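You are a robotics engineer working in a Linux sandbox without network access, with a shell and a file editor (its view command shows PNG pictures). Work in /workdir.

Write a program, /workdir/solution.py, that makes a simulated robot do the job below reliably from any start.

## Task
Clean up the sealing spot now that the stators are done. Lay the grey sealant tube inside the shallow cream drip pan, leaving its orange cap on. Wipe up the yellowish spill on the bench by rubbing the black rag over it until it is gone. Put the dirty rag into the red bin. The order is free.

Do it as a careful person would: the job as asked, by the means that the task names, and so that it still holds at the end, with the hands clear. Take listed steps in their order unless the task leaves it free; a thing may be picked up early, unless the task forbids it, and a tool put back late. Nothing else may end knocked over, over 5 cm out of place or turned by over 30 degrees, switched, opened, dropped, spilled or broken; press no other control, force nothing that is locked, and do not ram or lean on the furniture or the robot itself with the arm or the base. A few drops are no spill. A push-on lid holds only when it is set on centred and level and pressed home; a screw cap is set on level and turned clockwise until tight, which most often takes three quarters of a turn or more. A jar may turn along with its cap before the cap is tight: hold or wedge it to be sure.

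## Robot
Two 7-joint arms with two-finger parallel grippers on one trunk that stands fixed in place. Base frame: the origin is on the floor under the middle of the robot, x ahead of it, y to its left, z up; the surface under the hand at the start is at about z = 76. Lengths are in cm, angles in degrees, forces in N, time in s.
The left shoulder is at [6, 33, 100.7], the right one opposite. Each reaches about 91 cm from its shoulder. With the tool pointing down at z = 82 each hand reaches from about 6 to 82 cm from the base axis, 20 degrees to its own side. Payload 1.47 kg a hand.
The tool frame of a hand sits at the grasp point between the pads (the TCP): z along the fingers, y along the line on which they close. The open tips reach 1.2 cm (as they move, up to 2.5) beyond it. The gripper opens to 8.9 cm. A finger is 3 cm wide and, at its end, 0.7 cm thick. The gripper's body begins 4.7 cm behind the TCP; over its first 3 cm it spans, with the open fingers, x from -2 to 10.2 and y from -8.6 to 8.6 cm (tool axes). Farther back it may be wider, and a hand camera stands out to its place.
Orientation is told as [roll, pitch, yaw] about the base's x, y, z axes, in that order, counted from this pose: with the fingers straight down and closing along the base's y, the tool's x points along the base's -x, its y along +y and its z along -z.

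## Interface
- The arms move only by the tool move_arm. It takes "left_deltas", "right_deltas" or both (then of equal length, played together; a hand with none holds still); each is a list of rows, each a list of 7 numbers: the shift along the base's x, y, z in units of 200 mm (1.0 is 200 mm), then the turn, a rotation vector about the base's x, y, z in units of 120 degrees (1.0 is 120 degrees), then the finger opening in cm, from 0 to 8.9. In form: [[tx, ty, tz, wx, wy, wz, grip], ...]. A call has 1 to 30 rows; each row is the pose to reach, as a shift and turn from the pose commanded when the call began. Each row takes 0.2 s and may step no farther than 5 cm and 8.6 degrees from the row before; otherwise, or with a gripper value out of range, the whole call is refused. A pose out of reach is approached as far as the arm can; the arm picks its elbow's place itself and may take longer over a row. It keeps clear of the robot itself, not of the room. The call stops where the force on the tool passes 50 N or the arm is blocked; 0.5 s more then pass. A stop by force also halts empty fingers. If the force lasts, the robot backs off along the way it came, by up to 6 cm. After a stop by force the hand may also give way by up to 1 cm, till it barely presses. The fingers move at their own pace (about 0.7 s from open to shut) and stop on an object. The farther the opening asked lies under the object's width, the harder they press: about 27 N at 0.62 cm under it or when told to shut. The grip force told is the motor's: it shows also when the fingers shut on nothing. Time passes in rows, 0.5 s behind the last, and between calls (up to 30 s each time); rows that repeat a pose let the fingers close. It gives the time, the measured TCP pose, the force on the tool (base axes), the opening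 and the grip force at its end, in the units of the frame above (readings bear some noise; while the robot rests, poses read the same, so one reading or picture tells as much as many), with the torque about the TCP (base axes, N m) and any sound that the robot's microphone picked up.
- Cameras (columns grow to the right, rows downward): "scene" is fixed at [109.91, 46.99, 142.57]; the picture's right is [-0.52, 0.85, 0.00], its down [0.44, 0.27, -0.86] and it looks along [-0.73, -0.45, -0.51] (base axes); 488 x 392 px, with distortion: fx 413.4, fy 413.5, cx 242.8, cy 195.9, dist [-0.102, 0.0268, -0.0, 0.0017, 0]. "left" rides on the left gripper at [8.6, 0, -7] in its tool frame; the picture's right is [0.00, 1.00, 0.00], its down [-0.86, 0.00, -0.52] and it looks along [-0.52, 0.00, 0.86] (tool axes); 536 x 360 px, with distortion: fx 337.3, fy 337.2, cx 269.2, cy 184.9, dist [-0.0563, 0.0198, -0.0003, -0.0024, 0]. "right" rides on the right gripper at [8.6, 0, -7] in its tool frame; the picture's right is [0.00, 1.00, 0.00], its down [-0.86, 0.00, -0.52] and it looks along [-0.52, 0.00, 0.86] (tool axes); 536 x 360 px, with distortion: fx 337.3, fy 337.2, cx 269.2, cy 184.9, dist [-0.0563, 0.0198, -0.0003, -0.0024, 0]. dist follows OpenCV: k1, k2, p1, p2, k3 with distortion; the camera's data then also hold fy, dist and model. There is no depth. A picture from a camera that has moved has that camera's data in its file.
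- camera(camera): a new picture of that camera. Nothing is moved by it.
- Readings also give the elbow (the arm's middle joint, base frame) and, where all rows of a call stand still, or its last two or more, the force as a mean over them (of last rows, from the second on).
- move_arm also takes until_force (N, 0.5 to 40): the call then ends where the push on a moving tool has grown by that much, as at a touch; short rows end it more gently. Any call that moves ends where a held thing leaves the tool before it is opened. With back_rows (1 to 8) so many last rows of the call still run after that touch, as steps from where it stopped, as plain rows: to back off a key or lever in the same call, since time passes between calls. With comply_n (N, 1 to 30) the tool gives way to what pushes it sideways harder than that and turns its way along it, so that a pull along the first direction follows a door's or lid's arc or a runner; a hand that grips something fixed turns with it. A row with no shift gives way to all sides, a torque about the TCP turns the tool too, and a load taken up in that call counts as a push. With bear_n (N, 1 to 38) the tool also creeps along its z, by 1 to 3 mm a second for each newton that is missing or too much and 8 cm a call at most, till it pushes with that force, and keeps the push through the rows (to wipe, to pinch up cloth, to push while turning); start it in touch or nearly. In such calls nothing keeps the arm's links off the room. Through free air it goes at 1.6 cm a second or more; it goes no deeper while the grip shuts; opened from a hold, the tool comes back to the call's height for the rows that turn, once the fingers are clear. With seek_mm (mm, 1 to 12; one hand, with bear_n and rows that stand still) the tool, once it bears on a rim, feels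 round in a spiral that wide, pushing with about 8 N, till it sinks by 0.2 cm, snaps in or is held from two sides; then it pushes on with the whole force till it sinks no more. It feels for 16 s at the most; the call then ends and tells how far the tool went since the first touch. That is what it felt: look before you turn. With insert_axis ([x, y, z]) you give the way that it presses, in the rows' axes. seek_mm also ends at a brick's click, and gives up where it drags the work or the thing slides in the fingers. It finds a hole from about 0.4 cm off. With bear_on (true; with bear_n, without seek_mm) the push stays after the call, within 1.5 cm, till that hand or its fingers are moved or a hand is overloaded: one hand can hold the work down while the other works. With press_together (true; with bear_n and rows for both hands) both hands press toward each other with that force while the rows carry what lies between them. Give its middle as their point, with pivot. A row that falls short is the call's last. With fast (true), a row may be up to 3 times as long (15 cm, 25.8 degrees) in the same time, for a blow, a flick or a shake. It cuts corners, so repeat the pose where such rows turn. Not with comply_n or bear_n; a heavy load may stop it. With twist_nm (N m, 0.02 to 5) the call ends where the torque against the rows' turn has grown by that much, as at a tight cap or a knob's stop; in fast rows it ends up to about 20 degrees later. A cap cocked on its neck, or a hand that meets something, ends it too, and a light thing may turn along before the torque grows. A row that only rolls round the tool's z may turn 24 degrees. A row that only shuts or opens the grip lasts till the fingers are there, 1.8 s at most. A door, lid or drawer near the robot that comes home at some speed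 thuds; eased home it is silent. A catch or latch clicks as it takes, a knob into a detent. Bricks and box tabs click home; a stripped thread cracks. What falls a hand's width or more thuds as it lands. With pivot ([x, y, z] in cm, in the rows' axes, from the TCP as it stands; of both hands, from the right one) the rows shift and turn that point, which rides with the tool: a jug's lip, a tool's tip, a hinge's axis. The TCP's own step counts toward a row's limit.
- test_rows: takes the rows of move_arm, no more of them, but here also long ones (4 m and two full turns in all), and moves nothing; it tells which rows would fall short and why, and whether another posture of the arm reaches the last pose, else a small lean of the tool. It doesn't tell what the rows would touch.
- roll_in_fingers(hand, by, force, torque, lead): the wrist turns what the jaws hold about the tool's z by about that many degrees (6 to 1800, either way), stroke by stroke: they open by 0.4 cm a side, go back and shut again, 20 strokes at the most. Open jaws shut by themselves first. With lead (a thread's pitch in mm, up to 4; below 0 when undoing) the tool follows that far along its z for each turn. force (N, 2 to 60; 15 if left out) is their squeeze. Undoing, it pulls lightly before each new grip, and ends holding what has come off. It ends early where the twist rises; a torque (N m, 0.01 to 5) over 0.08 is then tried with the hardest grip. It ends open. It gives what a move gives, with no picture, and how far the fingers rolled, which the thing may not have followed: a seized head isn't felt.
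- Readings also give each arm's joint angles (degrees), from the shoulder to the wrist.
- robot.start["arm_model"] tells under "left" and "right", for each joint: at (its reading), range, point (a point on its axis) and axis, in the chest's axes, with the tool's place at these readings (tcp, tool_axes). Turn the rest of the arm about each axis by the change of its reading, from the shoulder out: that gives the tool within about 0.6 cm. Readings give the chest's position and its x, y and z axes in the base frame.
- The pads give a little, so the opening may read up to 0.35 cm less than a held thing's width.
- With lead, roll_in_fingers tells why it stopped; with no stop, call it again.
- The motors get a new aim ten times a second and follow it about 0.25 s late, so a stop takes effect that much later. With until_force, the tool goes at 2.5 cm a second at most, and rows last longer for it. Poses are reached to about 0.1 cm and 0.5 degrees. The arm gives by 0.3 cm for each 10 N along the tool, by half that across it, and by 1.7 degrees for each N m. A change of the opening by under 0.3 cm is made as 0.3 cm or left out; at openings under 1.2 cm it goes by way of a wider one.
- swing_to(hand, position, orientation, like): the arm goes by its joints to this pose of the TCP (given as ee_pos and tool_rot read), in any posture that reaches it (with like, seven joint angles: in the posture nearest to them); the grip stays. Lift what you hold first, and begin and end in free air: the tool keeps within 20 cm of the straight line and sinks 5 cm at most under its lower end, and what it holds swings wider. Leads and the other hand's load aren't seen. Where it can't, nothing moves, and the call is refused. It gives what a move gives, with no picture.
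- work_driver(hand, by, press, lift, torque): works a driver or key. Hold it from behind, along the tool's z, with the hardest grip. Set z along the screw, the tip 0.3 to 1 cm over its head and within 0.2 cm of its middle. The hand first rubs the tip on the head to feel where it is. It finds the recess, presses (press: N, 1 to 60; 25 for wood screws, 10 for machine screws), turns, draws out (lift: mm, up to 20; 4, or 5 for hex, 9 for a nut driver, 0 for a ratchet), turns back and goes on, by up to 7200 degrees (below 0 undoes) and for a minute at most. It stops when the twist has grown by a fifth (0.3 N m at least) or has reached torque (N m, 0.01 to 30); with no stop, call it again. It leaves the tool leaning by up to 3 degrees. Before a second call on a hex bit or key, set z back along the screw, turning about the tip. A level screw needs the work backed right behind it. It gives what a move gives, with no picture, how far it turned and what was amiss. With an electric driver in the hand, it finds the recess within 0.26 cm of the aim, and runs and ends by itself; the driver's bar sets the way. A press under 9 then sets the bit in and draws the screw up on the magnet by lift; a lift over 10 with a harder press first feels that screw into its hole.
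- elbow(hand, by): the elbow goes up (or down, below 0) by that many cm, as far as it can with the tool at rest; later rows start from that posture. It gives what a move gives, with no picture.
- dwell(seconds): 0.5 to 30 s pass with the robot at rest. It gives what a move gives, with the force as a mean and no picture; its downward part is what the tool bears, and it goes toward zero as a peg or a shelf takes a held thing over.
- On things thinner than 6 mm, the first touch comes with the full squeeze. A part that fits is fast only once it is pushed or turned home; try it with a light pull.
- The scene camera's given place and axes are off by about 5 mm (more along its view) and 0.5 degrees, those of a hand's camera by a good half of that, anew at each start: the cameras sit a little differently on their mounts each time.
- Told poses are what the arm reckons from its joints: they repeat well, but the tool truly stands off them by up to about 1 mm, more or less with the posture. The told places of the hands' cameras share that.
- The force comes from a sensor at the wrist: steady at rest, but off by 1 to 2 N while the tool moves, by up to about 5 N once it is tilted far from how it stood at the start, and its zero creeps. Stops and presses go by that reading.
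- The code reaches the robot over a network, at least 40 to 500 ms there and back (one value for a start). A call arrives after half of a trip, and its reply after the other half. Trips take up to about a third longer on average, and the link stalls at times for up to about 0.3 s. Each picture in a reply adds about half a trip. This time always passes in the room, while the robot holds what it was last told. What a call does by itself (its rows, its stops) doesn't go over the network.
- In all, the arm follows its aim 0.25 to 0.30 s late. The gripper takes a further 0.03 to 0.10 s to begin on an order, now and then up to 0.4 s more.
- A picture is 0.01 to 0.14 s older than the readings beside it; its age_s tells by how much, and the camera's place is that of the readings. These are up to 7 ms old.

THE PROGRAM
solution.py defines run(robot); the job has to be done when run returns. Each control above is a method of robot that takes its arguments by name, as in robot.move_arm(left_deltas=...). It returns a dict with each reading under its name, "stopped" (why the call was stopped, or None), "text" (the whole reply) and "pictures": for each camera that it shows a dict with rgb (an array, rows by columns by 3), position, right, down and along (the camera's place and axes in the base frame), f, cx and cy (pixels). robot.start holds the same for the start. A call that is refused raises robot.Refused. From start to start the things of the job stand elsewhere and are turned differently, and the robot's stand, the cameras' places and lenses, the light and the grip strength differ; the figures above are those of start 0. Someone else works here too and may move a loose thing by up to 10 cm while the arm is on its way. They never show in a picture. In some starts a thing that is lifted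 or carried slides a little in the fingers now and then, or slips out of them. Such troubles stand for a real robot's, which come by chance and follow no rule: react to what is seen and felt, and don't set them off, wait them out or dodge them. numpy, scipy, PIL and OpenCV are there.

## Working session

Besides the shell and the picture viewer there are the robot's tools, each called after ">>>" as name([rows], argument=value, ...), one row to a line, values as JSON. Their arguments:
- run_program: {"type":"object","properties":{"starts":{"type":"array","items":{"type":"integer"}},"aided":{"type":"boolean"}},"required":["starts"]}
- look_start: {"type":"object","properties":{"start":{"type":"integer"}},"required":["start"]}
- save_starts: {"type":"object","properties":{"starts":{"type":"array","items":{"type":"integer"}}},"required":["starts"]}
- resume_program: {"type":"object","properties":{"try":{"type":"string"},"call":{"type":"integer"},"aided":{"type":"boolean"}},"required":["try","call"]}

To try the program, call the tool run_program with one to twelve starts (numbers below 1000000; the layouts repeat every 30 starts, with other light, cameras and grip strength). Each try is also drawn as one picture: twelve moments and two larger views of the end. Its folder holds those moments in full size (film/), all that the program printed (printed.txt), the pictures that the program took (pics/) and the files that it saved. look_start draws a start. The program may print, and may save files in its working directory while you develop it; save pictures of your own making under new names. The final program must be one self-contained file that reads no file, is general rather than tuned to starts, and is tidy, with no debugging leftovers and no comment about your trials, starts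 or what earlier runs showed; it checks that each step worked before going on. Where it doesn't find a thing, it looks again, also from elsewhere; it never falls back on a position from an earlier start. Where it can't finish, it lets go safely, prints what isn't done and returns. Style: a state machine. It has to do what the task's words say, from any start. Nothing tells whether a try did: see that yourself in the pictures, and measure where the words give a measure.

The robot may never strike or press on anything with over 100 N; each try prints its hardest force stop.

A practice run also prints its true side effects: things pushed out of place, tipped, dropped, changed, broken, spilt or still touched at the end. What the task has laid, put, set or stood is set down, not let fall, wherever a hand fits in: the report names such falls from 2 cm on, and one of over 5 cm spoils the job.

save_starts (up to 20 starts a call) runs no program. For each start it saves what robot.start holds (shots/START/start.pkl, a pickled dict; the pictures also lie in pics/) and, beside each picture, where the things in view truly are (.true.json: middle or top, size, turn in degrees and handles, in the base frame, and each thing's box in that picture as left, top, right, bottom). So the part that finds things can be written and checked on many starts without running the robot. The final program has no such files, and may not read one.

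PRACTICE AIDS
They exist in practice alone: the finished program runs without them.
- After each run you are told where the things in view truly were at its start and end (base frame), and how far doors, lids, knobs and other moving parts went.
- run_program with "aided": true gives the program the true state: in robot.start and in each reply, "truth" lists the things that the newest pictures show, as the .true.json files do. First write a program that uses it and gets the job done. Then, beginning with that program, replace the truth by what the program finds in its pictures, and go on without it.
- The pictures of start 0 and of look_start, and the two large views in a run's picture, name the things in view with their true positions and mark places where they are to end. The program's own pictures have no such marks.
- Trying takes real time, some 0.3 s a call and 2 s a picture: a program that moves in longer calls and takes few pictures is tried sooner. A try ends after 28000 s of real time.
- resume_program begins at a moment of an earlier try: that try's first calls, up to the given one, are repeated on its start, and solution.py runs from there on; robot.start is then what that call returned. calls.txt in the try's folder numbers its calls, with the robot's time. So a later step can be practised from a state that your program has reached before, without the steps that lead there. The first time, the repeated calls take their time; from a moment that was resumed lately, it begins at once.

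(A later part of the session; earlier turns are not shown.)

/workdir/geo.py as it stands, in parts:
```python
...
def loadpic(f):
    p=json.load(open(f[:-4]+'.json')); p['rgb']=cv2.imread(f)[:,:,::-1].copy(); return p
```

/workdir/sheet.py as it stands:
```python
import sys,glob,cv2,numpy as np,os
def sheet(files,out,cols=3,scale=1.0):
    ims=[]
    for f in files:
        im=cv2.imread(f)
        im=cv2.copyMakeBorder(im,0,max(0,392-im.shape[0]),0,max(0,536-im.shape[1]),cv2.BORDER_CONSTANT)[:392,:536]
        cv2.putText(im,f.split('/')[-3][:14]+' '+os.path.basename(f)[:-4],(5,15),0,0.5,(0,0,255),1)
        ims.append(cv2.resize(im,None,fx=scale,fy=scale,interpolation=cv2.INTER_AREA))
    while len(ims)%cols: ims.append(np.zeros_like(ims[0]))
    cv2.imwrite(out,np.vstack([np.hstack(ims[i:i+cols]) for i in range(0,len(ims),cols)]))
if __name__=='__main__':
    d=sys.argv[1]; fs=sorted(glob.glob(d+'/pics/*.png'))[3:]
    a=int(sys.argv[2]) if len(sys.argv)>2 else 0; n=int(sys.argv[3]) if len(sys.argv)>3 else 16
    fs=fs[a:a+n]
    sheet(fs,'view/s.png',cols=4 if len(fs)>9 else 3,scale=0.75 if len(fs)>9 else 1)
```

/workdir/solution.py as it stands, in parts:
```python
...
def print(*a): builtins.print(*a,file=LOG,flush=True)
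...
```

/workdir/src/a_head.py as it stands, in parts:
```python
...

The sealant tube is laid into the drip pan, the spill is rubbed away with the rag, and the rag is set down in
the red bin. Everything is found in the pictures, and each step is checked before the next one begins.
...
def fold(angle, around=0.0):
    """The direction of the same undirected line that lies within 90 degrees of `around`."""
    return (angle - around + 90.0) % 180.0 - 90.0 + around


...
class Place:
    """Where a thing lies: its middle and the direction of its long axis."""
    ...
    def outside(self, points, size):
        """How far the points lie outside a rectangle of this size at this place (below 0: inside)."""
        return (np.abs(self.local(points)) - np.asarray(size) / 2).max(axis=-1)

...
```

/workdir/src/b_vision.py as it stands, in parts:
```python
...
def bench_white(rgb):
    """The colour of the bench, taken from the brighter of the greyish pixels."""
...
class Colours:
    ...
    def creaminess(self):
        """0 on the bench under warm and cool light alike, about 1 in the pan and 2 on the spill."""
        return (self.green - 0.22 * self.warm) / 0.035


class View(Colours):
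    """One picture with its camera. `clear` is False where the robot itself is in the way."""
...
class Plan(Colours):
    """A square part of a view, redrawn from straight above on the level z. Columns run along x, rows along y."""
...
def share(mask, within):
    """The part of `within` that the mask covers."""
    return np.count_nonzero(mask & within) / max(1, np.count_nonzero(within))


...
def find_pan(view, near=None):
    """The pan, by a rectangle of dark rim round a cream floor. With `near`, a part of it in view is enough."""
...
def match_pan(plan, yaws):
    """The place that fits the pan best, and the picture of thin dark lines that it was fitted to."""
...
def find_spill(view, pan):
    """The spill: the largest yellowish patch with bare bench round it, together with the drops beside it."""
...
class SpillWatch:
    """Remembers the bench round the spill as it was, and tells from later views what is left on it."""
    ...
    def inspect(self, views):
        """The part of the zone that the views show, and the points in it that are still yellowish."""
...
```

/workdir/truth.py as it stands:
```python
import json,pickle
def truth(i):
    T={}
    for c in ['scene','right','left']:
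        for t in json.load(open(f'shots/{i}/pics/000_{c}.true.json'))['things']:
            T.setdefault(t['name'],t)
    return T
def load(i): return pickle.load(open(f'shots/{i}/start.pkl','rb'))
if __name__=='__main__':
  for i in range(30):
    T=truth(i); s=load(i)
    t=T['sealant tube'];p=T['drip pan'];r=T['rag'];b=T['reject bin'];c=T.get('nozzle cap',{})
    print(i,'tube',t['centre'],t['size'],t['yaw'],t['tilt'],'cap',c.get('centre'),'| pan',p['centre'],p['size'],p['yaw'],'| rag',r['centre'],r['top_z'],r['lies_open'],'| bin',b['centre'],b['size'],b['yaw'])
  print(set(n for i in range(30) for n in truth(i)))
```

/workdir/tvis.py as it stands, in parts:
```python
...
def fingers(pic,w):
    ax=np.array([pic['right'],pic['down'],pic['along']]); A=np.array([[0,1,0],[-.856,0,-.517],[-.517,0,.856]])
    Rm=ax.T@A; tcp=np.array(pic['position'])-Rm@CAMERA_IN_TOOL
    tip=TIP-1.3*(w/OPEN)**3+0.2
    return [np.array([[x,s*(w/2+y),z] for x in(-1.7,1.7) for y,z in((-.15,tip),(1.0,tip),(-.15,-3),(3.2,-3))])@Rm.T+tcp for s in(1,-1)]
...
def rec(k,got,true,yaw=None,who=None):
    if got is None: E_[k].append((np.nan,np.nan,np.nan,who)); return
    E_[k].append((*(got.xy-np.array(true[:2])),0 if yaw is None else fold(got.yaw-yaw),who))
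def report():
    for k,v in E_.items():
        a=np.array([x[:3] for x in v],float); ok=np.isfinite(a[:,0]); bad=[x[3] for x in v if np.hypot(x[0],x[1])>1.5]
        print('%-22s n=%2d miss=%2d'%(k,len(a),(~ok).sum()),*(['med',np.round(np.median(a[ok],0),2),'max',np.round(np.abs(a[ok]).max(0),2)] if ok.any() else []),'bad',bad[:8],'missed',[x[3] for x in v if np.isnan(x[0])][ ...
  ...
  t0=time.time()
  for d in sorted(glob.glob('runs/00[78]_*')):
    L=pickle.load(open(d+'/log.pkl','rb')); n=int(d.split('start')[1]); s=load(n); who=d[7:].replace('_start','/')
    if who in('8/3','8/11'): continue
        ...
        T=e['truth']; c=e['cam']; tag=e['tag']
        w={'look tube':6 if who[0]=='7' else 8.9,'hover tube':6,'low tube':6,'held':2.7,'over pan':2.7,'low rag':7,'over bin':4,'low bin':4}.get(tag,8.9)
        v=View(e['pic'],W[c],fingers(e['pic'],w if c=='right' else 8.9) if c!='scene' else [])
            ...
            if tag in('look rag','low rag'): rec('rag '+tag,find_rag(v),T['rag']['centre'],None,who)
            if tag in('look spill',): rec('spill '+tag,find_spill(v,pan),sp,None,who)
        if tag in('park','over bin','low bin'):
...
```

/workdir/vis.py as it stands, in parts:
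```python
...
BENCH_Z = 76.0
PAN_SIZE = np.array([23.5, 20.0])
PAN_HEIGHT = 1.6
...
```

View /workdir/view/s.png

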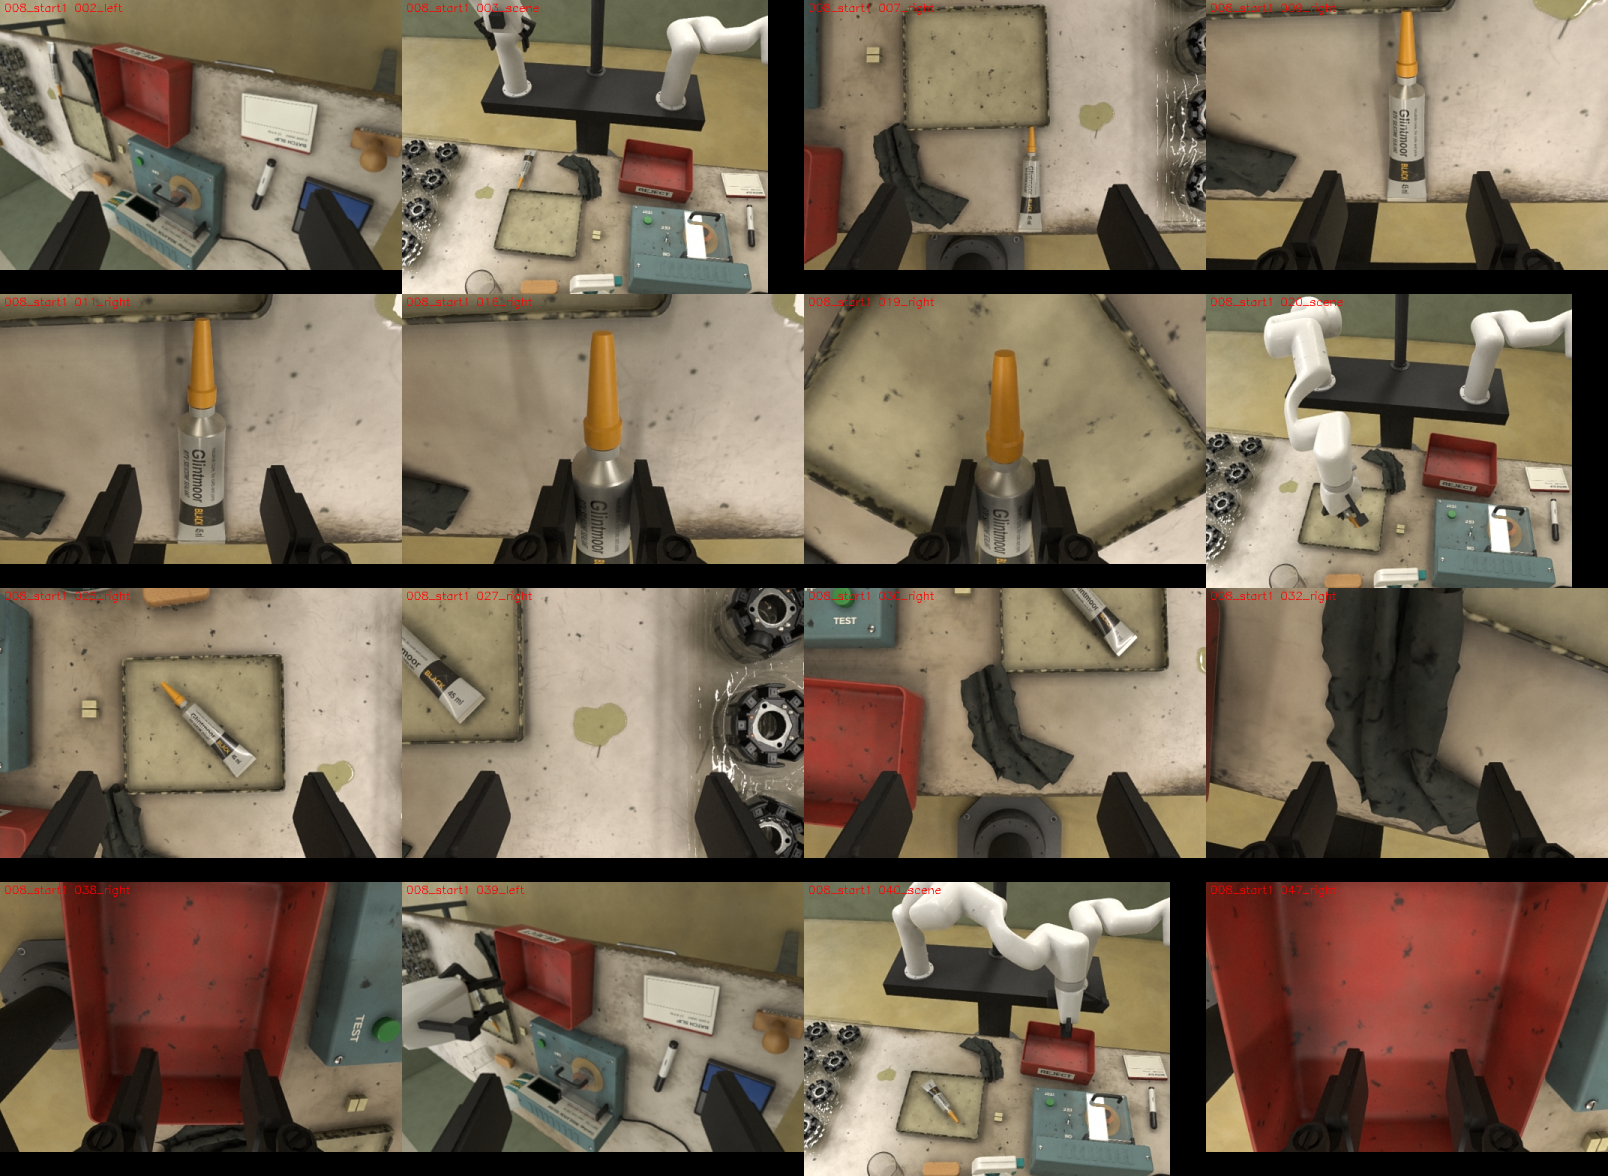

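```bash
cd /workdir && python3 - <<'E'
from sheet import sheet
import glob
fs=sorted(glob.glob('runs/004_start0/pics/*.png'))[5:]+sorted(glob.glob('runs/005_start0/pics/*.png'))
sheet(fs[:20],'view/s.png',cols=4,scale=0.75)
E
cat runs/004_start0/calls.txt | cut -c1-150; cat runs/005_start0/calls.txt | cut -c1-120 | tail -50; cat geo.py | head -40
```

```text
1 2.1 s move_arm
2 4.4 s move_arm
3 4.6 s camera
4 6.3 s move_arm
5 9.2 s move_arm
6 9.4 s camera
7 18.3 s move_arm
8 18.5 s camera
9 21.2 s move_arm
10 21.4 s camera
11 21.7 s camera
12 22.1 s camera
13 25.5 s move_arm
14 25.7 s camera
15 26.2 s camera
16 28.5 s move_arm
17 31.5 s move_arm
18 31.8 s camera
19 32.1 s camera
20 37.8 s move_arm
21 38.0 s camera
22 38.4 s camera
23 41.0 s move_arm
24 42.9 s move_arm
25 43.2 s camera
26 43.5 s camera
9 21.2 s move_arm
10 21.4 s camera
11 21.7 s camera
12 22.1 s camera
13 25.5 s move_arm
14 25.7 s camera
15 26.2 s camera
16 28.5 s move_arm
17 31.5 s move_arm
18 31.8 s camera
19 32.1 s camera
20 37.8 s move_arm
21 38.0 s camera
22 38.4 s camera
23 41.0 s move_arm
24 42.9 s move_arm
25 43.2 s camera
26 43.5 s camera
27 45.3 s move_arm
28 47.2 s move_arm
29 49.1 s move_arm
30 55.3 s move_arm
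31 61.1 s move_arm
32 63.2 s move_arm
33 63.4 s camera
34 63.8 s camera
35 65.5 s move_arm
36 67.4 s move_arm
37 69.2 s move_arm
38 75.3 s move_arm
39 81.1 s move_arm
40 83.2 s move_arm
41 83.5 s camera
42 83.8 s camera
43 85.5 s move_arm
44 87.4 s move_arm
45 89.2 s move_arm
46 95.4 s move_arm
47 101.2 s move_arm
48 103.3 s move_arm
49 103.6 s camera
50 103.9 s camera
51 105.6 s move_arm
52 107.5 s move_arm
53 109.3 s move_arm
54 115.5 s move_arm
55 121.2 s move_arm
56 123.4 s move_arm
57 123.6 s camera
58 123.9 s camera
import numpy as np, cv2
def project(pic,P):
    P=np.asarray(P,float)-np.asarray(pic['position'])
    z=P@np.asarray(pic['along']); x=P@np.asarray(pic['right'])/z; y=P@np.asarray(pic['down'])/z
    k1,k2,p1,p2,k3=pic['dist']; r2=x*x+y*y; g=1+k1*r2+k2*r2**2+k3*r2**3
    u=pic['f']*(x*g+2*p1*x*y+p2*(r2+2*x*x))+pic['cx']; v=pic['fy']*(y*g+p1*(r2+2*y*y)+2*p2*x*y)+pic['cy']
    u=np.where((z>0)&(r2<1.5),u,-100)
    return u,v
def ortho(pic,z=76,xr=(25,90),yr=(-60,55),res=0.2):
    xs=np.arange(xr[0],xr[1],res); ys=np.arange(yr[0],yr[1],res)
    X,Y=np.meshgrid(xs,ys,indexing='ij')
    u,v=project(pic,np.stack([X,Y,np.full_like(X,z)],-1))
    im=cv2.remap(pic['rgb'],u.astype(np.float32),v.astype(np.float32),cv2.INTER_LINEAR)
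    return im
def grid(im,xr=(25,90),yr=(-60,55),res=0.2,step=10):
    im=im.copy()
    for x in range(int(np.ceil(xr[0]/step)*step),int(xr[1]),step):
        r=int((x-xr[0])/res); cv2.line(im,(0,r),(im.shape[1],r),(0,255,255),1); cv2.putText(im,str(x),(0,r-2),0,0.4,(255,0,0),1)
    for y in range(int(np.ceil(yr[0]/step)*step),int(yr[1]),step):
        c=int((y-yr[0])/res); cv2.line(im,(c,0),(c,im.shape[0]),(0,255,255),1); cv2.putText(im,str(y),(c+2,10),0,0.4,(255,0,0),1)
    return im
import json
def loadpic(f):
    p=json.load(open(f[:-4]+'.json')); p['rgb']=cv2.imread(f)[:,:,::-1].copy(); return p
```

View /workdir/view/s.png

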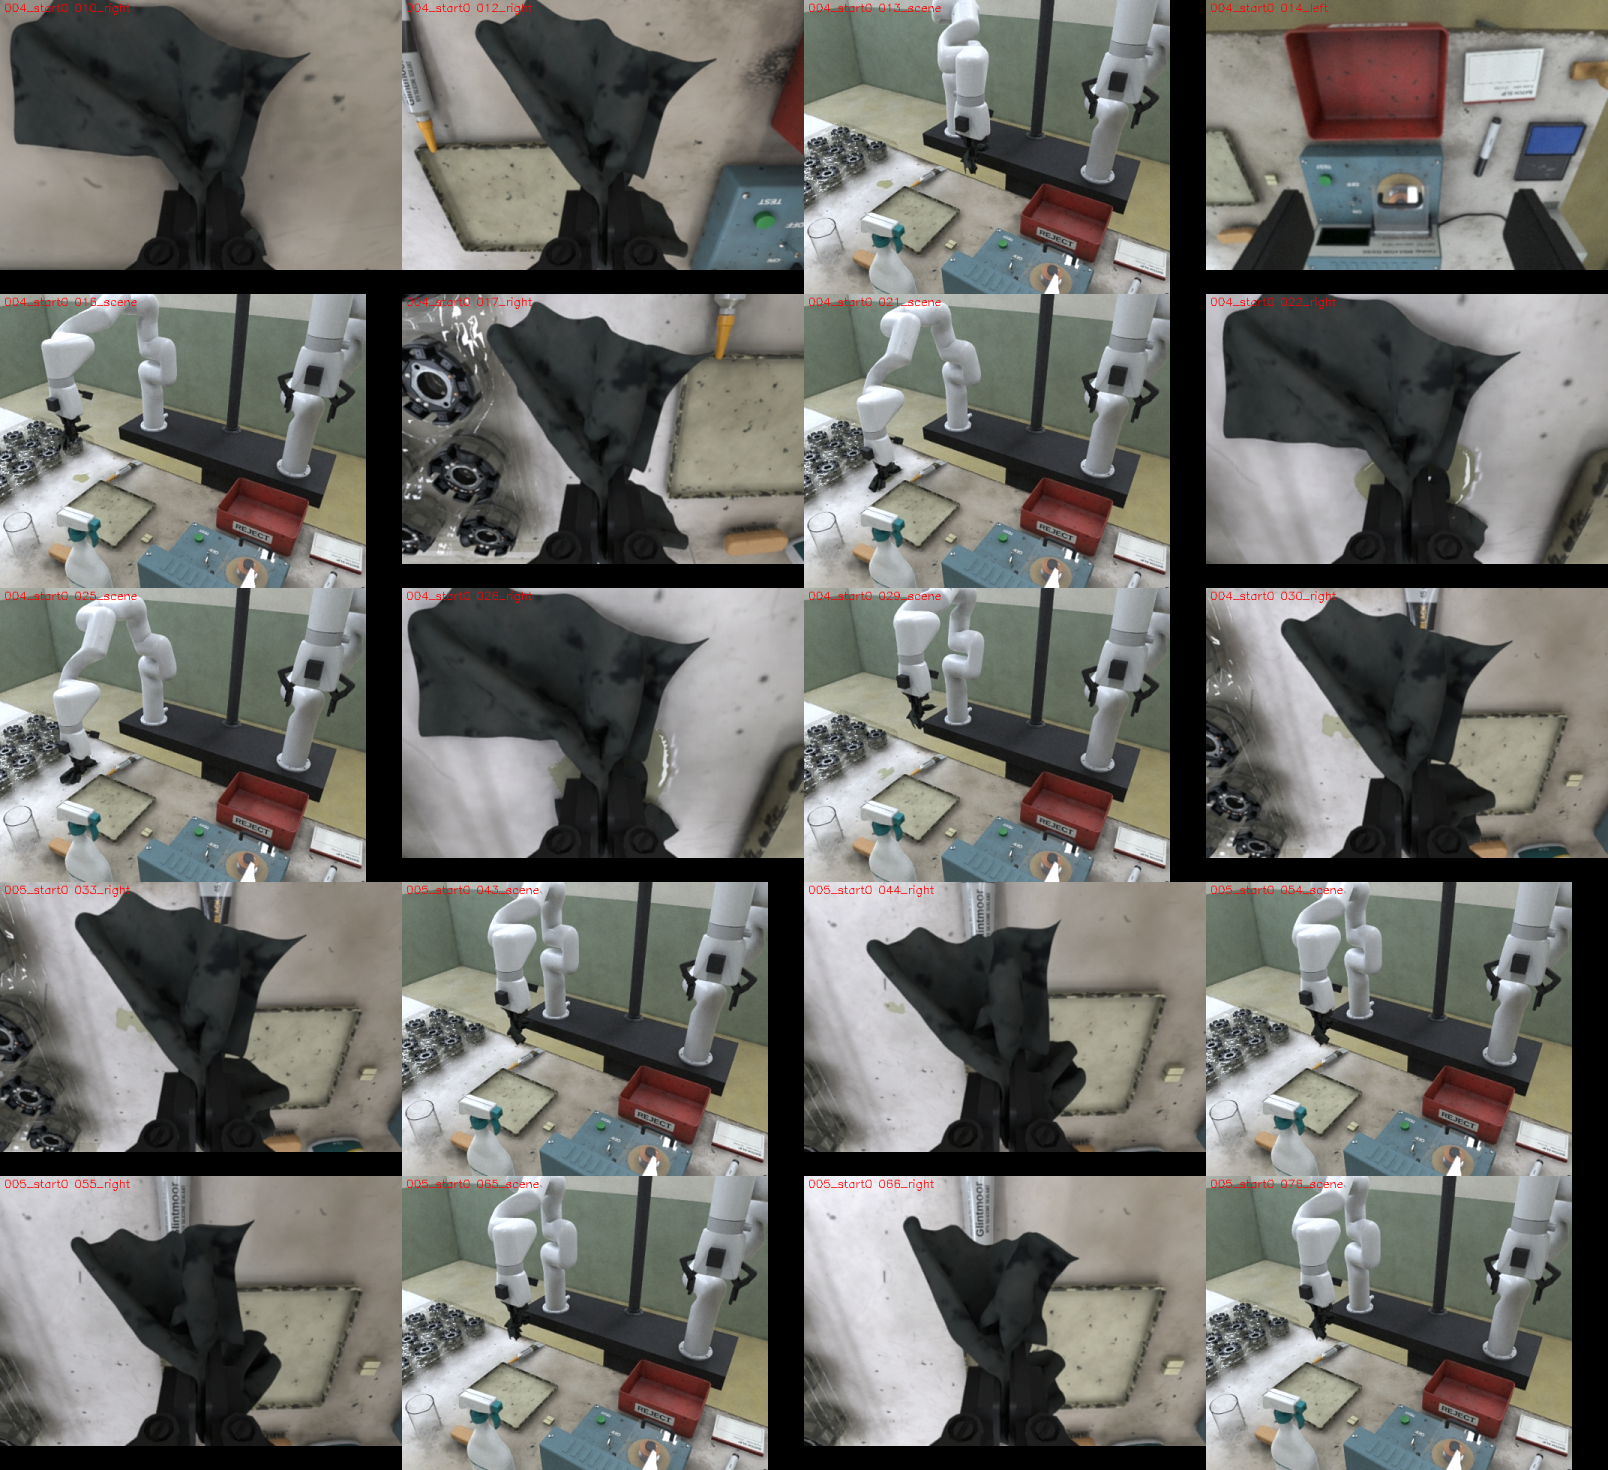

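```bash
cd /workdir && cat src/a_head.py src/b_vision.py > vis.py && cat > t1.py <<'E'
from tvis import *
from geo import loadpic
import json
for n in range(50):
    s=load(n); T=truth(n)
    T={t['name']:t for t in (T if isinstance(T,list) else T.values())} if not isinstance(T,dict) or 'drip pan' not in T else T
    p=T['drip pan']; pan=Place(np.array(p['centre'][:2]),p['yaw'])
    v=View(s['pictures']['scene'],bench_white(s['pictures']['scene']['rgb']))
    rec('pan scene',find_pan(v,Place(pan.xy+[3,-3],pan.yaw+5)),pan.xy,pan.yaw,n)
for d in sorted(glob.glob('runs/00[78]_*')):
    L=pickle.load(open(d+'/log.pkl','rb')); n=int(d.split('start')[1]); s=load(n); who=d[7:].replace('_start','/')
    W=bench_white(s['pictures']['scene']['rgb'])
    base=None
    for e in L:
        T=e['truth']; pan=Place(np.array(T['drip pan']['centre'][:2]),T['drip pan']['yaw'])
        if e['cam']=='scene' and e['tag'] in('park','over pan'):
            got=find_pan(View(e['pic'],W),Place(pan.xy+[3,-3],pan.yaw+5))
            if e['tag']=='park': base=got
            elif base: rec('rel',got,base.xy,base.yaw,who)
            rec('pan '+e['tag'],got,pan.xy,pan.yaw,who)
        if e['tag']=='low rag' or e['tag']=='look spill': pass
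report()
s=load(0); W={c:bench_white(s['pictures'][c]['rgb']) for c in s['pictures']}
pan=Place(np.array([62.7,-9]),90)
v=View(s['pictures']['right'],W['right'],fingers(s['pictures']['right'],8.9))
sp=find_spill(v,pan); print(sp and (sp.xy,sp.area))
w=SpillWatch(v,sp,pan); print(w.stroke,w.zone.sum()*0.15**2,w.wet.sum()*.15**2)
for f in sorted(glob.glob('runs/004_start0/pics/0[23]*.png'))+sorted(glob.glob('runs/005_start0/pics/*.png')):
    c=f.split('_')[-1][:-4]; p=loadpic(f)
    if 'position' not in p: p={**s['pictures'][c],'rgb':p['rgb']}
    cov,left=w.inspect([View(p,W[c],fingers(p,0.4) if c=='right' else [])]); print(f,round(cov,2),round(len(left)*.15**2,2),left.mean(0) if len(left) else '')
E
python3 t1.py; grep -h "at spill" runs/008_start1/log.txt; python3 - <<'E'
import pickle
L=pickle.load(open('/workdir/runs/008_start1/log.pkl','rb'))
print(L[-1]['read'])
s=pickle.load(open('/workdir/shots/0/start.pkl','rb'))
import pprint; pprint.pprint(s['arm_model']['right'],width=200,compact=True)
E
```

```text
pan scene              n=50 miss=17 med [0.25 0.25 0.  ] max [1.75 1.75 2.  ] bad [19, 37, 39, 47, 48] missed [0, 1, 2, 4, 6, 14, 21, 24]
pan park               n=16 miss= 5 med [ 0.   -0.25  0.  ] max [0.75 1.5  1.  ] bad [] missed ['7/1', '7/2', '7/4', '7/6', '8/1']
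pan over pan           n=14 miss= 5 med [ 0.   -0.25  0.  ] max [0.75 1.5  1.  ] bad [] missed ['7/1', '7/2', '7/4', '7/6', '8/1']
rel                    n= 9 miss= 0 med [0. 0. 0.] max [0.   0.25 1.  ] bad [] missed []
(array([ 54.95638429, -29.42687979]), 17.92)
0 184.8375 24.93
runs/004_start0/pics/021_scene.png 0.0 0.58 [ 55.2390766 -26.1845721]
runs/004_start0/pics/022_right.png 0.02 0.63 [ 54.12067    -26.60366551]
runs/004_start0/pics/025_scene.png 0.0 0.52 [ 55.20421038 -26.31601023]
runs/004_start0/pics/026_right.png 0.02 0.25 [ 53.93365702 -26.78142525]
runs/004_start0/pics/029_scene.png 1.0 19.66 [ 55.0842447  -28.49203997]
runs/004_start0/pics/030_right.png 0.51 8.32 [ 55.22314105 -30.48417709]
runs/005_start0/pics/033_right.png 0.5 8.37 [ 55.24751332 -30.49099269]
runs/005_start0/pics/043_scene.png 1.0 0.65 [ 55.27707394 -28.38205221]
runs/005_start0/pics/044_right.png 0.83 2.27 [ 54.89103775 -28.78381048]
runs/005_start0/pics/054_scene.png 1.0 0.0 
runs/005_start0/pics/055_right.png 0.85 0.0 
runs/005_start0/pics/065_scene.png 1.0 0.0 
runs/005_start0/pics/066_right.png 1.0 0.0 
runs/005_start0/pics/076_scene.png 1.0 0.0 
runs/005_start0/pics/077_right.png 1.0 0.0 
at spill   41.1 [60, -30, 81] [4, 25, 0, 111, 0, 44, 3] [23, -32, 125] []
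{'stopped': None, 'time_s': 54.5, 'left_ee_pos': [35.98, 61.97, 109.94], 'left_tool_rot': [-35.0, 0.1, -0.2], 'left_contact_force': [0.2, -0.1, 0.7], 'left_ft_torque': [0.02, 0.02, 0.0], 'left_opening': 8.88, 'left_finger_force': 0.0, 'left_joint angles': [81.3, -82.8, -51.4, 78.3, -44.0, 131.0, -167.4], 'left_elbow': [5.69, 61.9, 107.6], 'right_ee_pos': [47.09, 24.82, 86.58], 'right_tool_rot': [5.5, 7.3, -89.6], 'right_contact_force': [0.5, -0.1, -0.2], 'right_ft_torque': [0.02, 0.06, 0.0], 'right_opening': 4.0, 'right_finger_force': 0.1, 'right_joint angles': [41.2, 49.4, 22.3, 66.3, -20.0, 58.5, -25.9], 'right_elbow': [23.79, -14.81, 116.11], "right joints allow a turn about the tool's z of": [220.0, -160.0], 'chest position': [-0.01, -0.0, 100.71], 'chest axes': [[1.0, 0.0, 0.0], [0.0, 1.0, 0.0], [0.0, 0.0, 1.0]]}
{'at': [63.79, -34.81, -25.0, 120.05, -14.03, 92.1, -137.66],
 'axis': [[0.0, 0.0, 1.0], [-0.8971, 0.4417, 0.0], [-0.2522, -0.5122, 0.821], [-0.6598, 0.7116, 0.2413], [0.739, 0.6727, 0.0367], [-0.6732, 0.7395, -0.001], [0.0007, -0.0006, -1.0]],
 'point': [[6.0, -33.0, 0.0], [6.0, -33.0, 0.0], [-1.39, -48.01, 24.06], [2.33, -45.48, 26.77], [28.69, -24.01, 35.55], [28.69, -24.01, 35.55], [34.32, -18.9, 25.85]],
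 'range': [[-175.0, 175.0], [-116.0, 118.0], [-175.0, 175.0], [-3.0, 181.0], [-175.0, 175.0], [-95.0, 178.0], [-175.0, 175.0]],
 'slides': [False, False, False, False, False, False, False],
 'tcp': [34.33, -18.91, 10.87],
 'tool_axes': [[-1.0, 0.0005, -0.0007], [0.0005, 1.0, -0.0006], [0.0007, -0.0006, -1.0]]}
```

```bash
cd /workdir && cat > t2.py <<'E'
from tvis import *
def raw(view,near):
    z = BENCH_Z + PAN_HEIGHT - 0.2
    rough, _ = match_pan(Plan(view, z, near.xy, 28.0, 0.5), near.yaw + np.arange(-24, 25, 4.0))
    plan = Plan(view, z, rough.xy, 18.0, 0.25)
    pan, ridge = match_pan(plan, rough.yaw + np.arange(-3, 4, 1.0))
    edge = pan.outside(plan.xy, PAN_SIZE)
    rim, floor = np.abs(edge + 0.25) < 0.3, (edge < -1) & plan.clear & (plan.light > 0.55)
    return pan, share(plan.clear, rim), ridge[rim & plan.clear].mean(), np.median(plan.creaminess()[floor]), ridge[floor].mean()
for n in range(50):
    s=load(n); T=truth(n)
    T={t['name']:t for t in (T if isinstance(T,list) else T.values())} if not isinstance(T,dict) or 'drip pan' not in T else T
    p=T['drip pan']; pan=Place(np.array(p['centre'][:2]),p['yaw'])
    v=View(s['pictures']['scene'],bench_white(s['pictures']['scene']['rgb']))
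    g,a,b,c,d=raw(v,Place(pan.xy+[3,-3],pan.yaw+5))
    print(n,np.round(g.xy-pan.xy,1),round(fold(g.yaw-pan.yaw)),np.round([a,b,c,d],2),np.round(s['pictures']['scene']['position']))
E
python3 t2.py
```

```text
0 [0.8 0.5] 0 [1.   0.73 0.41 0.05] [110.  47. 143.]
1 [-0.5  0.8] 0 [1.   0.86 0.4  0.03] [108.  10. 161.]
2 [0.5 0.5] -1 [1.   0.82 0.37 0.03] [123.   3. 145.]
3 [-0.8  0. ] 0 [1.   0.85 0.54 0.04] [107.  22. 151.]
4 [1.2 1. ] 0 [1.   0.94 0.23 0.04] [101.  36. 153.]
5 [0.  1.5] -1 [1.   0.83 1.04 0.03] [116.  12. 195.]
6 [1.2 0.5] 1 [1.   0.76 0.37 0.02] [ 38.  78. 146.]
7 [ 0.5 -0.2] 0 [1.   0.86 0.85 0.04] [107. -16. 153.]
8 [ 0.  -0.2] 0 [1.   0.83 1.01 0.03] [ 86. -55. 139.]
9 [ 0.  -0.5] 0 [1.   0.82 0.97 0.04] [ 97. -23. 157.]
10 [-0.5  1. ] 0 [1.   0.8  0.88 0.03] [125.  13. 185.]
11 [-0.5 -0.2] 1 [1.   0.78 1.13 0.03] [ 98. -47. 141.]
12 [-0.8  0.2] 0 [1.   0.85 0.82 0.04] [108. -16. 155.]
13 [ 0.2 -0.5] 0 [1.   0.87 0.7  0.04] [118.  -1. 154.]
14 [-0.8  1. ] 0 [1.   0.94 0.41 0.03] [ 97.  40. 154.]
15 [ 0.5 -0.2] 0 [1.   0.84 0.88 0.03] [ 94.   7. 163.]
16 [0.5 0. ] 0 [1.   0.79 0.61 0.04] [123.  26. 142.]
17 [1.2 0. ] 0 [1.   0.86 0.82 0.04] [116. -21. 151.]
18 [0.8 0.5] 0 [1.   0.78 0.8  0.04] [119.  13. 138.]
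19 [0.2 1.8] 0 [1.   0.83 0.55 0.03] [ 51.  64. 160.]
20 [-1.   0.2] 0 [1.   0.74 1.07 0.03] [ 70. -54. 156.]
21 [-0.8 -0.2] 0 [1.   0.86 0.4  0.03] [ 98.  65. 138.]
22 [-1.2  0. ] 0 [1.   0.83 0.65 0.04] [100.  -8. 168.]
23 [0.  0.2] -1 [1.   0.86 0.78 0.04] [109.  -9. 155.]
24 [1.  0.8] 1 [1.   0.93 0.38 0.04] [104.  26. 157.]
25 [-0.8  0.2] 0 [1.   0.87 0.54 0.04] [120.   5. 147.]
26 [0.2 0.8] 0 [1.   0.81 0.91 0.03] [135. -56. 159.]
27 [0.2 0.2] 0 [1.   0.86 0.48 0.06] [114.  37. 142.]
28 [0.2 1.8] -1 [1.   0.89 0.41 0.03] [ 87.  57. 157.]
29 [0.2 0.8] 1 [1.   0.86 0.8  0.04] [ 98. -11. 161.]
30 [0.8 0.5] 0 [1.   0.78 0.74 0.03] [ 98. -29. 158.]
31 [-0.2 -1. ] 0 [1.   0.89 0.38 0.04] [110.  18. 158.]
32 [0.  0.2] 1 [1.   0.92 0.29 0.04] [110.  40. 150.]
33 [-0.2  0.5] 0 [1.   0.82 0.53 0.03] [ 99.  -6. 163.]
34 [1.  1.2] 0 [1.   0.86 0.38 0.03] [ 80.  99. 161.]
35 [-0.5  1. ] 0 [1.   0.79 1.01 0.03] [114.  -5. 196.]
36 [1.  0.2] -1 [1.   0.74 0.53 0.03] [138.  35. 177.]
37 [1.8 0.5] 0 [1.   0.81 0.9  0.03] [132. -21. 177.]
38 [1.  0.5] 0 [1.   0.96 0.52 0.05] [103.  27. 156.]
39 [1.5 0.5] 1 [1.   0.83 0.67 0.03] [107. -43. 139.]
40 [-1.8  0.5] 0 [1.   0.87 0.36 0.03] [ 79.  63. 151.]
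41 [-0.2  0. ] -2 [1.   0.71 0.73 0.03] [144. -23. 155.]
42 [ 0.2 -0.2] 0 [1.   0.78 0.24 0.03] [ 68.  75. 150.]
43 [1.5 1.2] 0 [1.   0.86 0.36 0.06] [121.  37. 142.]
44 [1.2 0.8] 0 [1.   0.85 0.27 0.04] [104.  43. 145.]
45 [0.2 1.2] 1 [1.   0.86 0.83 0.04] [ 90.  10. 165.]
46 [1.2 2. ] 0 [1.   0.93 0.24 0.04] [105.  61. 141.]
47 [-1.2 -1. ] 0 [1.   0.61 0.48 0.05] [115.  42. 140.]
48 [1.8 0.2] 0 [1.   0.86 0.68 0.04] [117. -15. 141.]
49 [0.8 0.8] 1 [1.   0.89 0.59 0.03] [ 98.  29. 166.]
```

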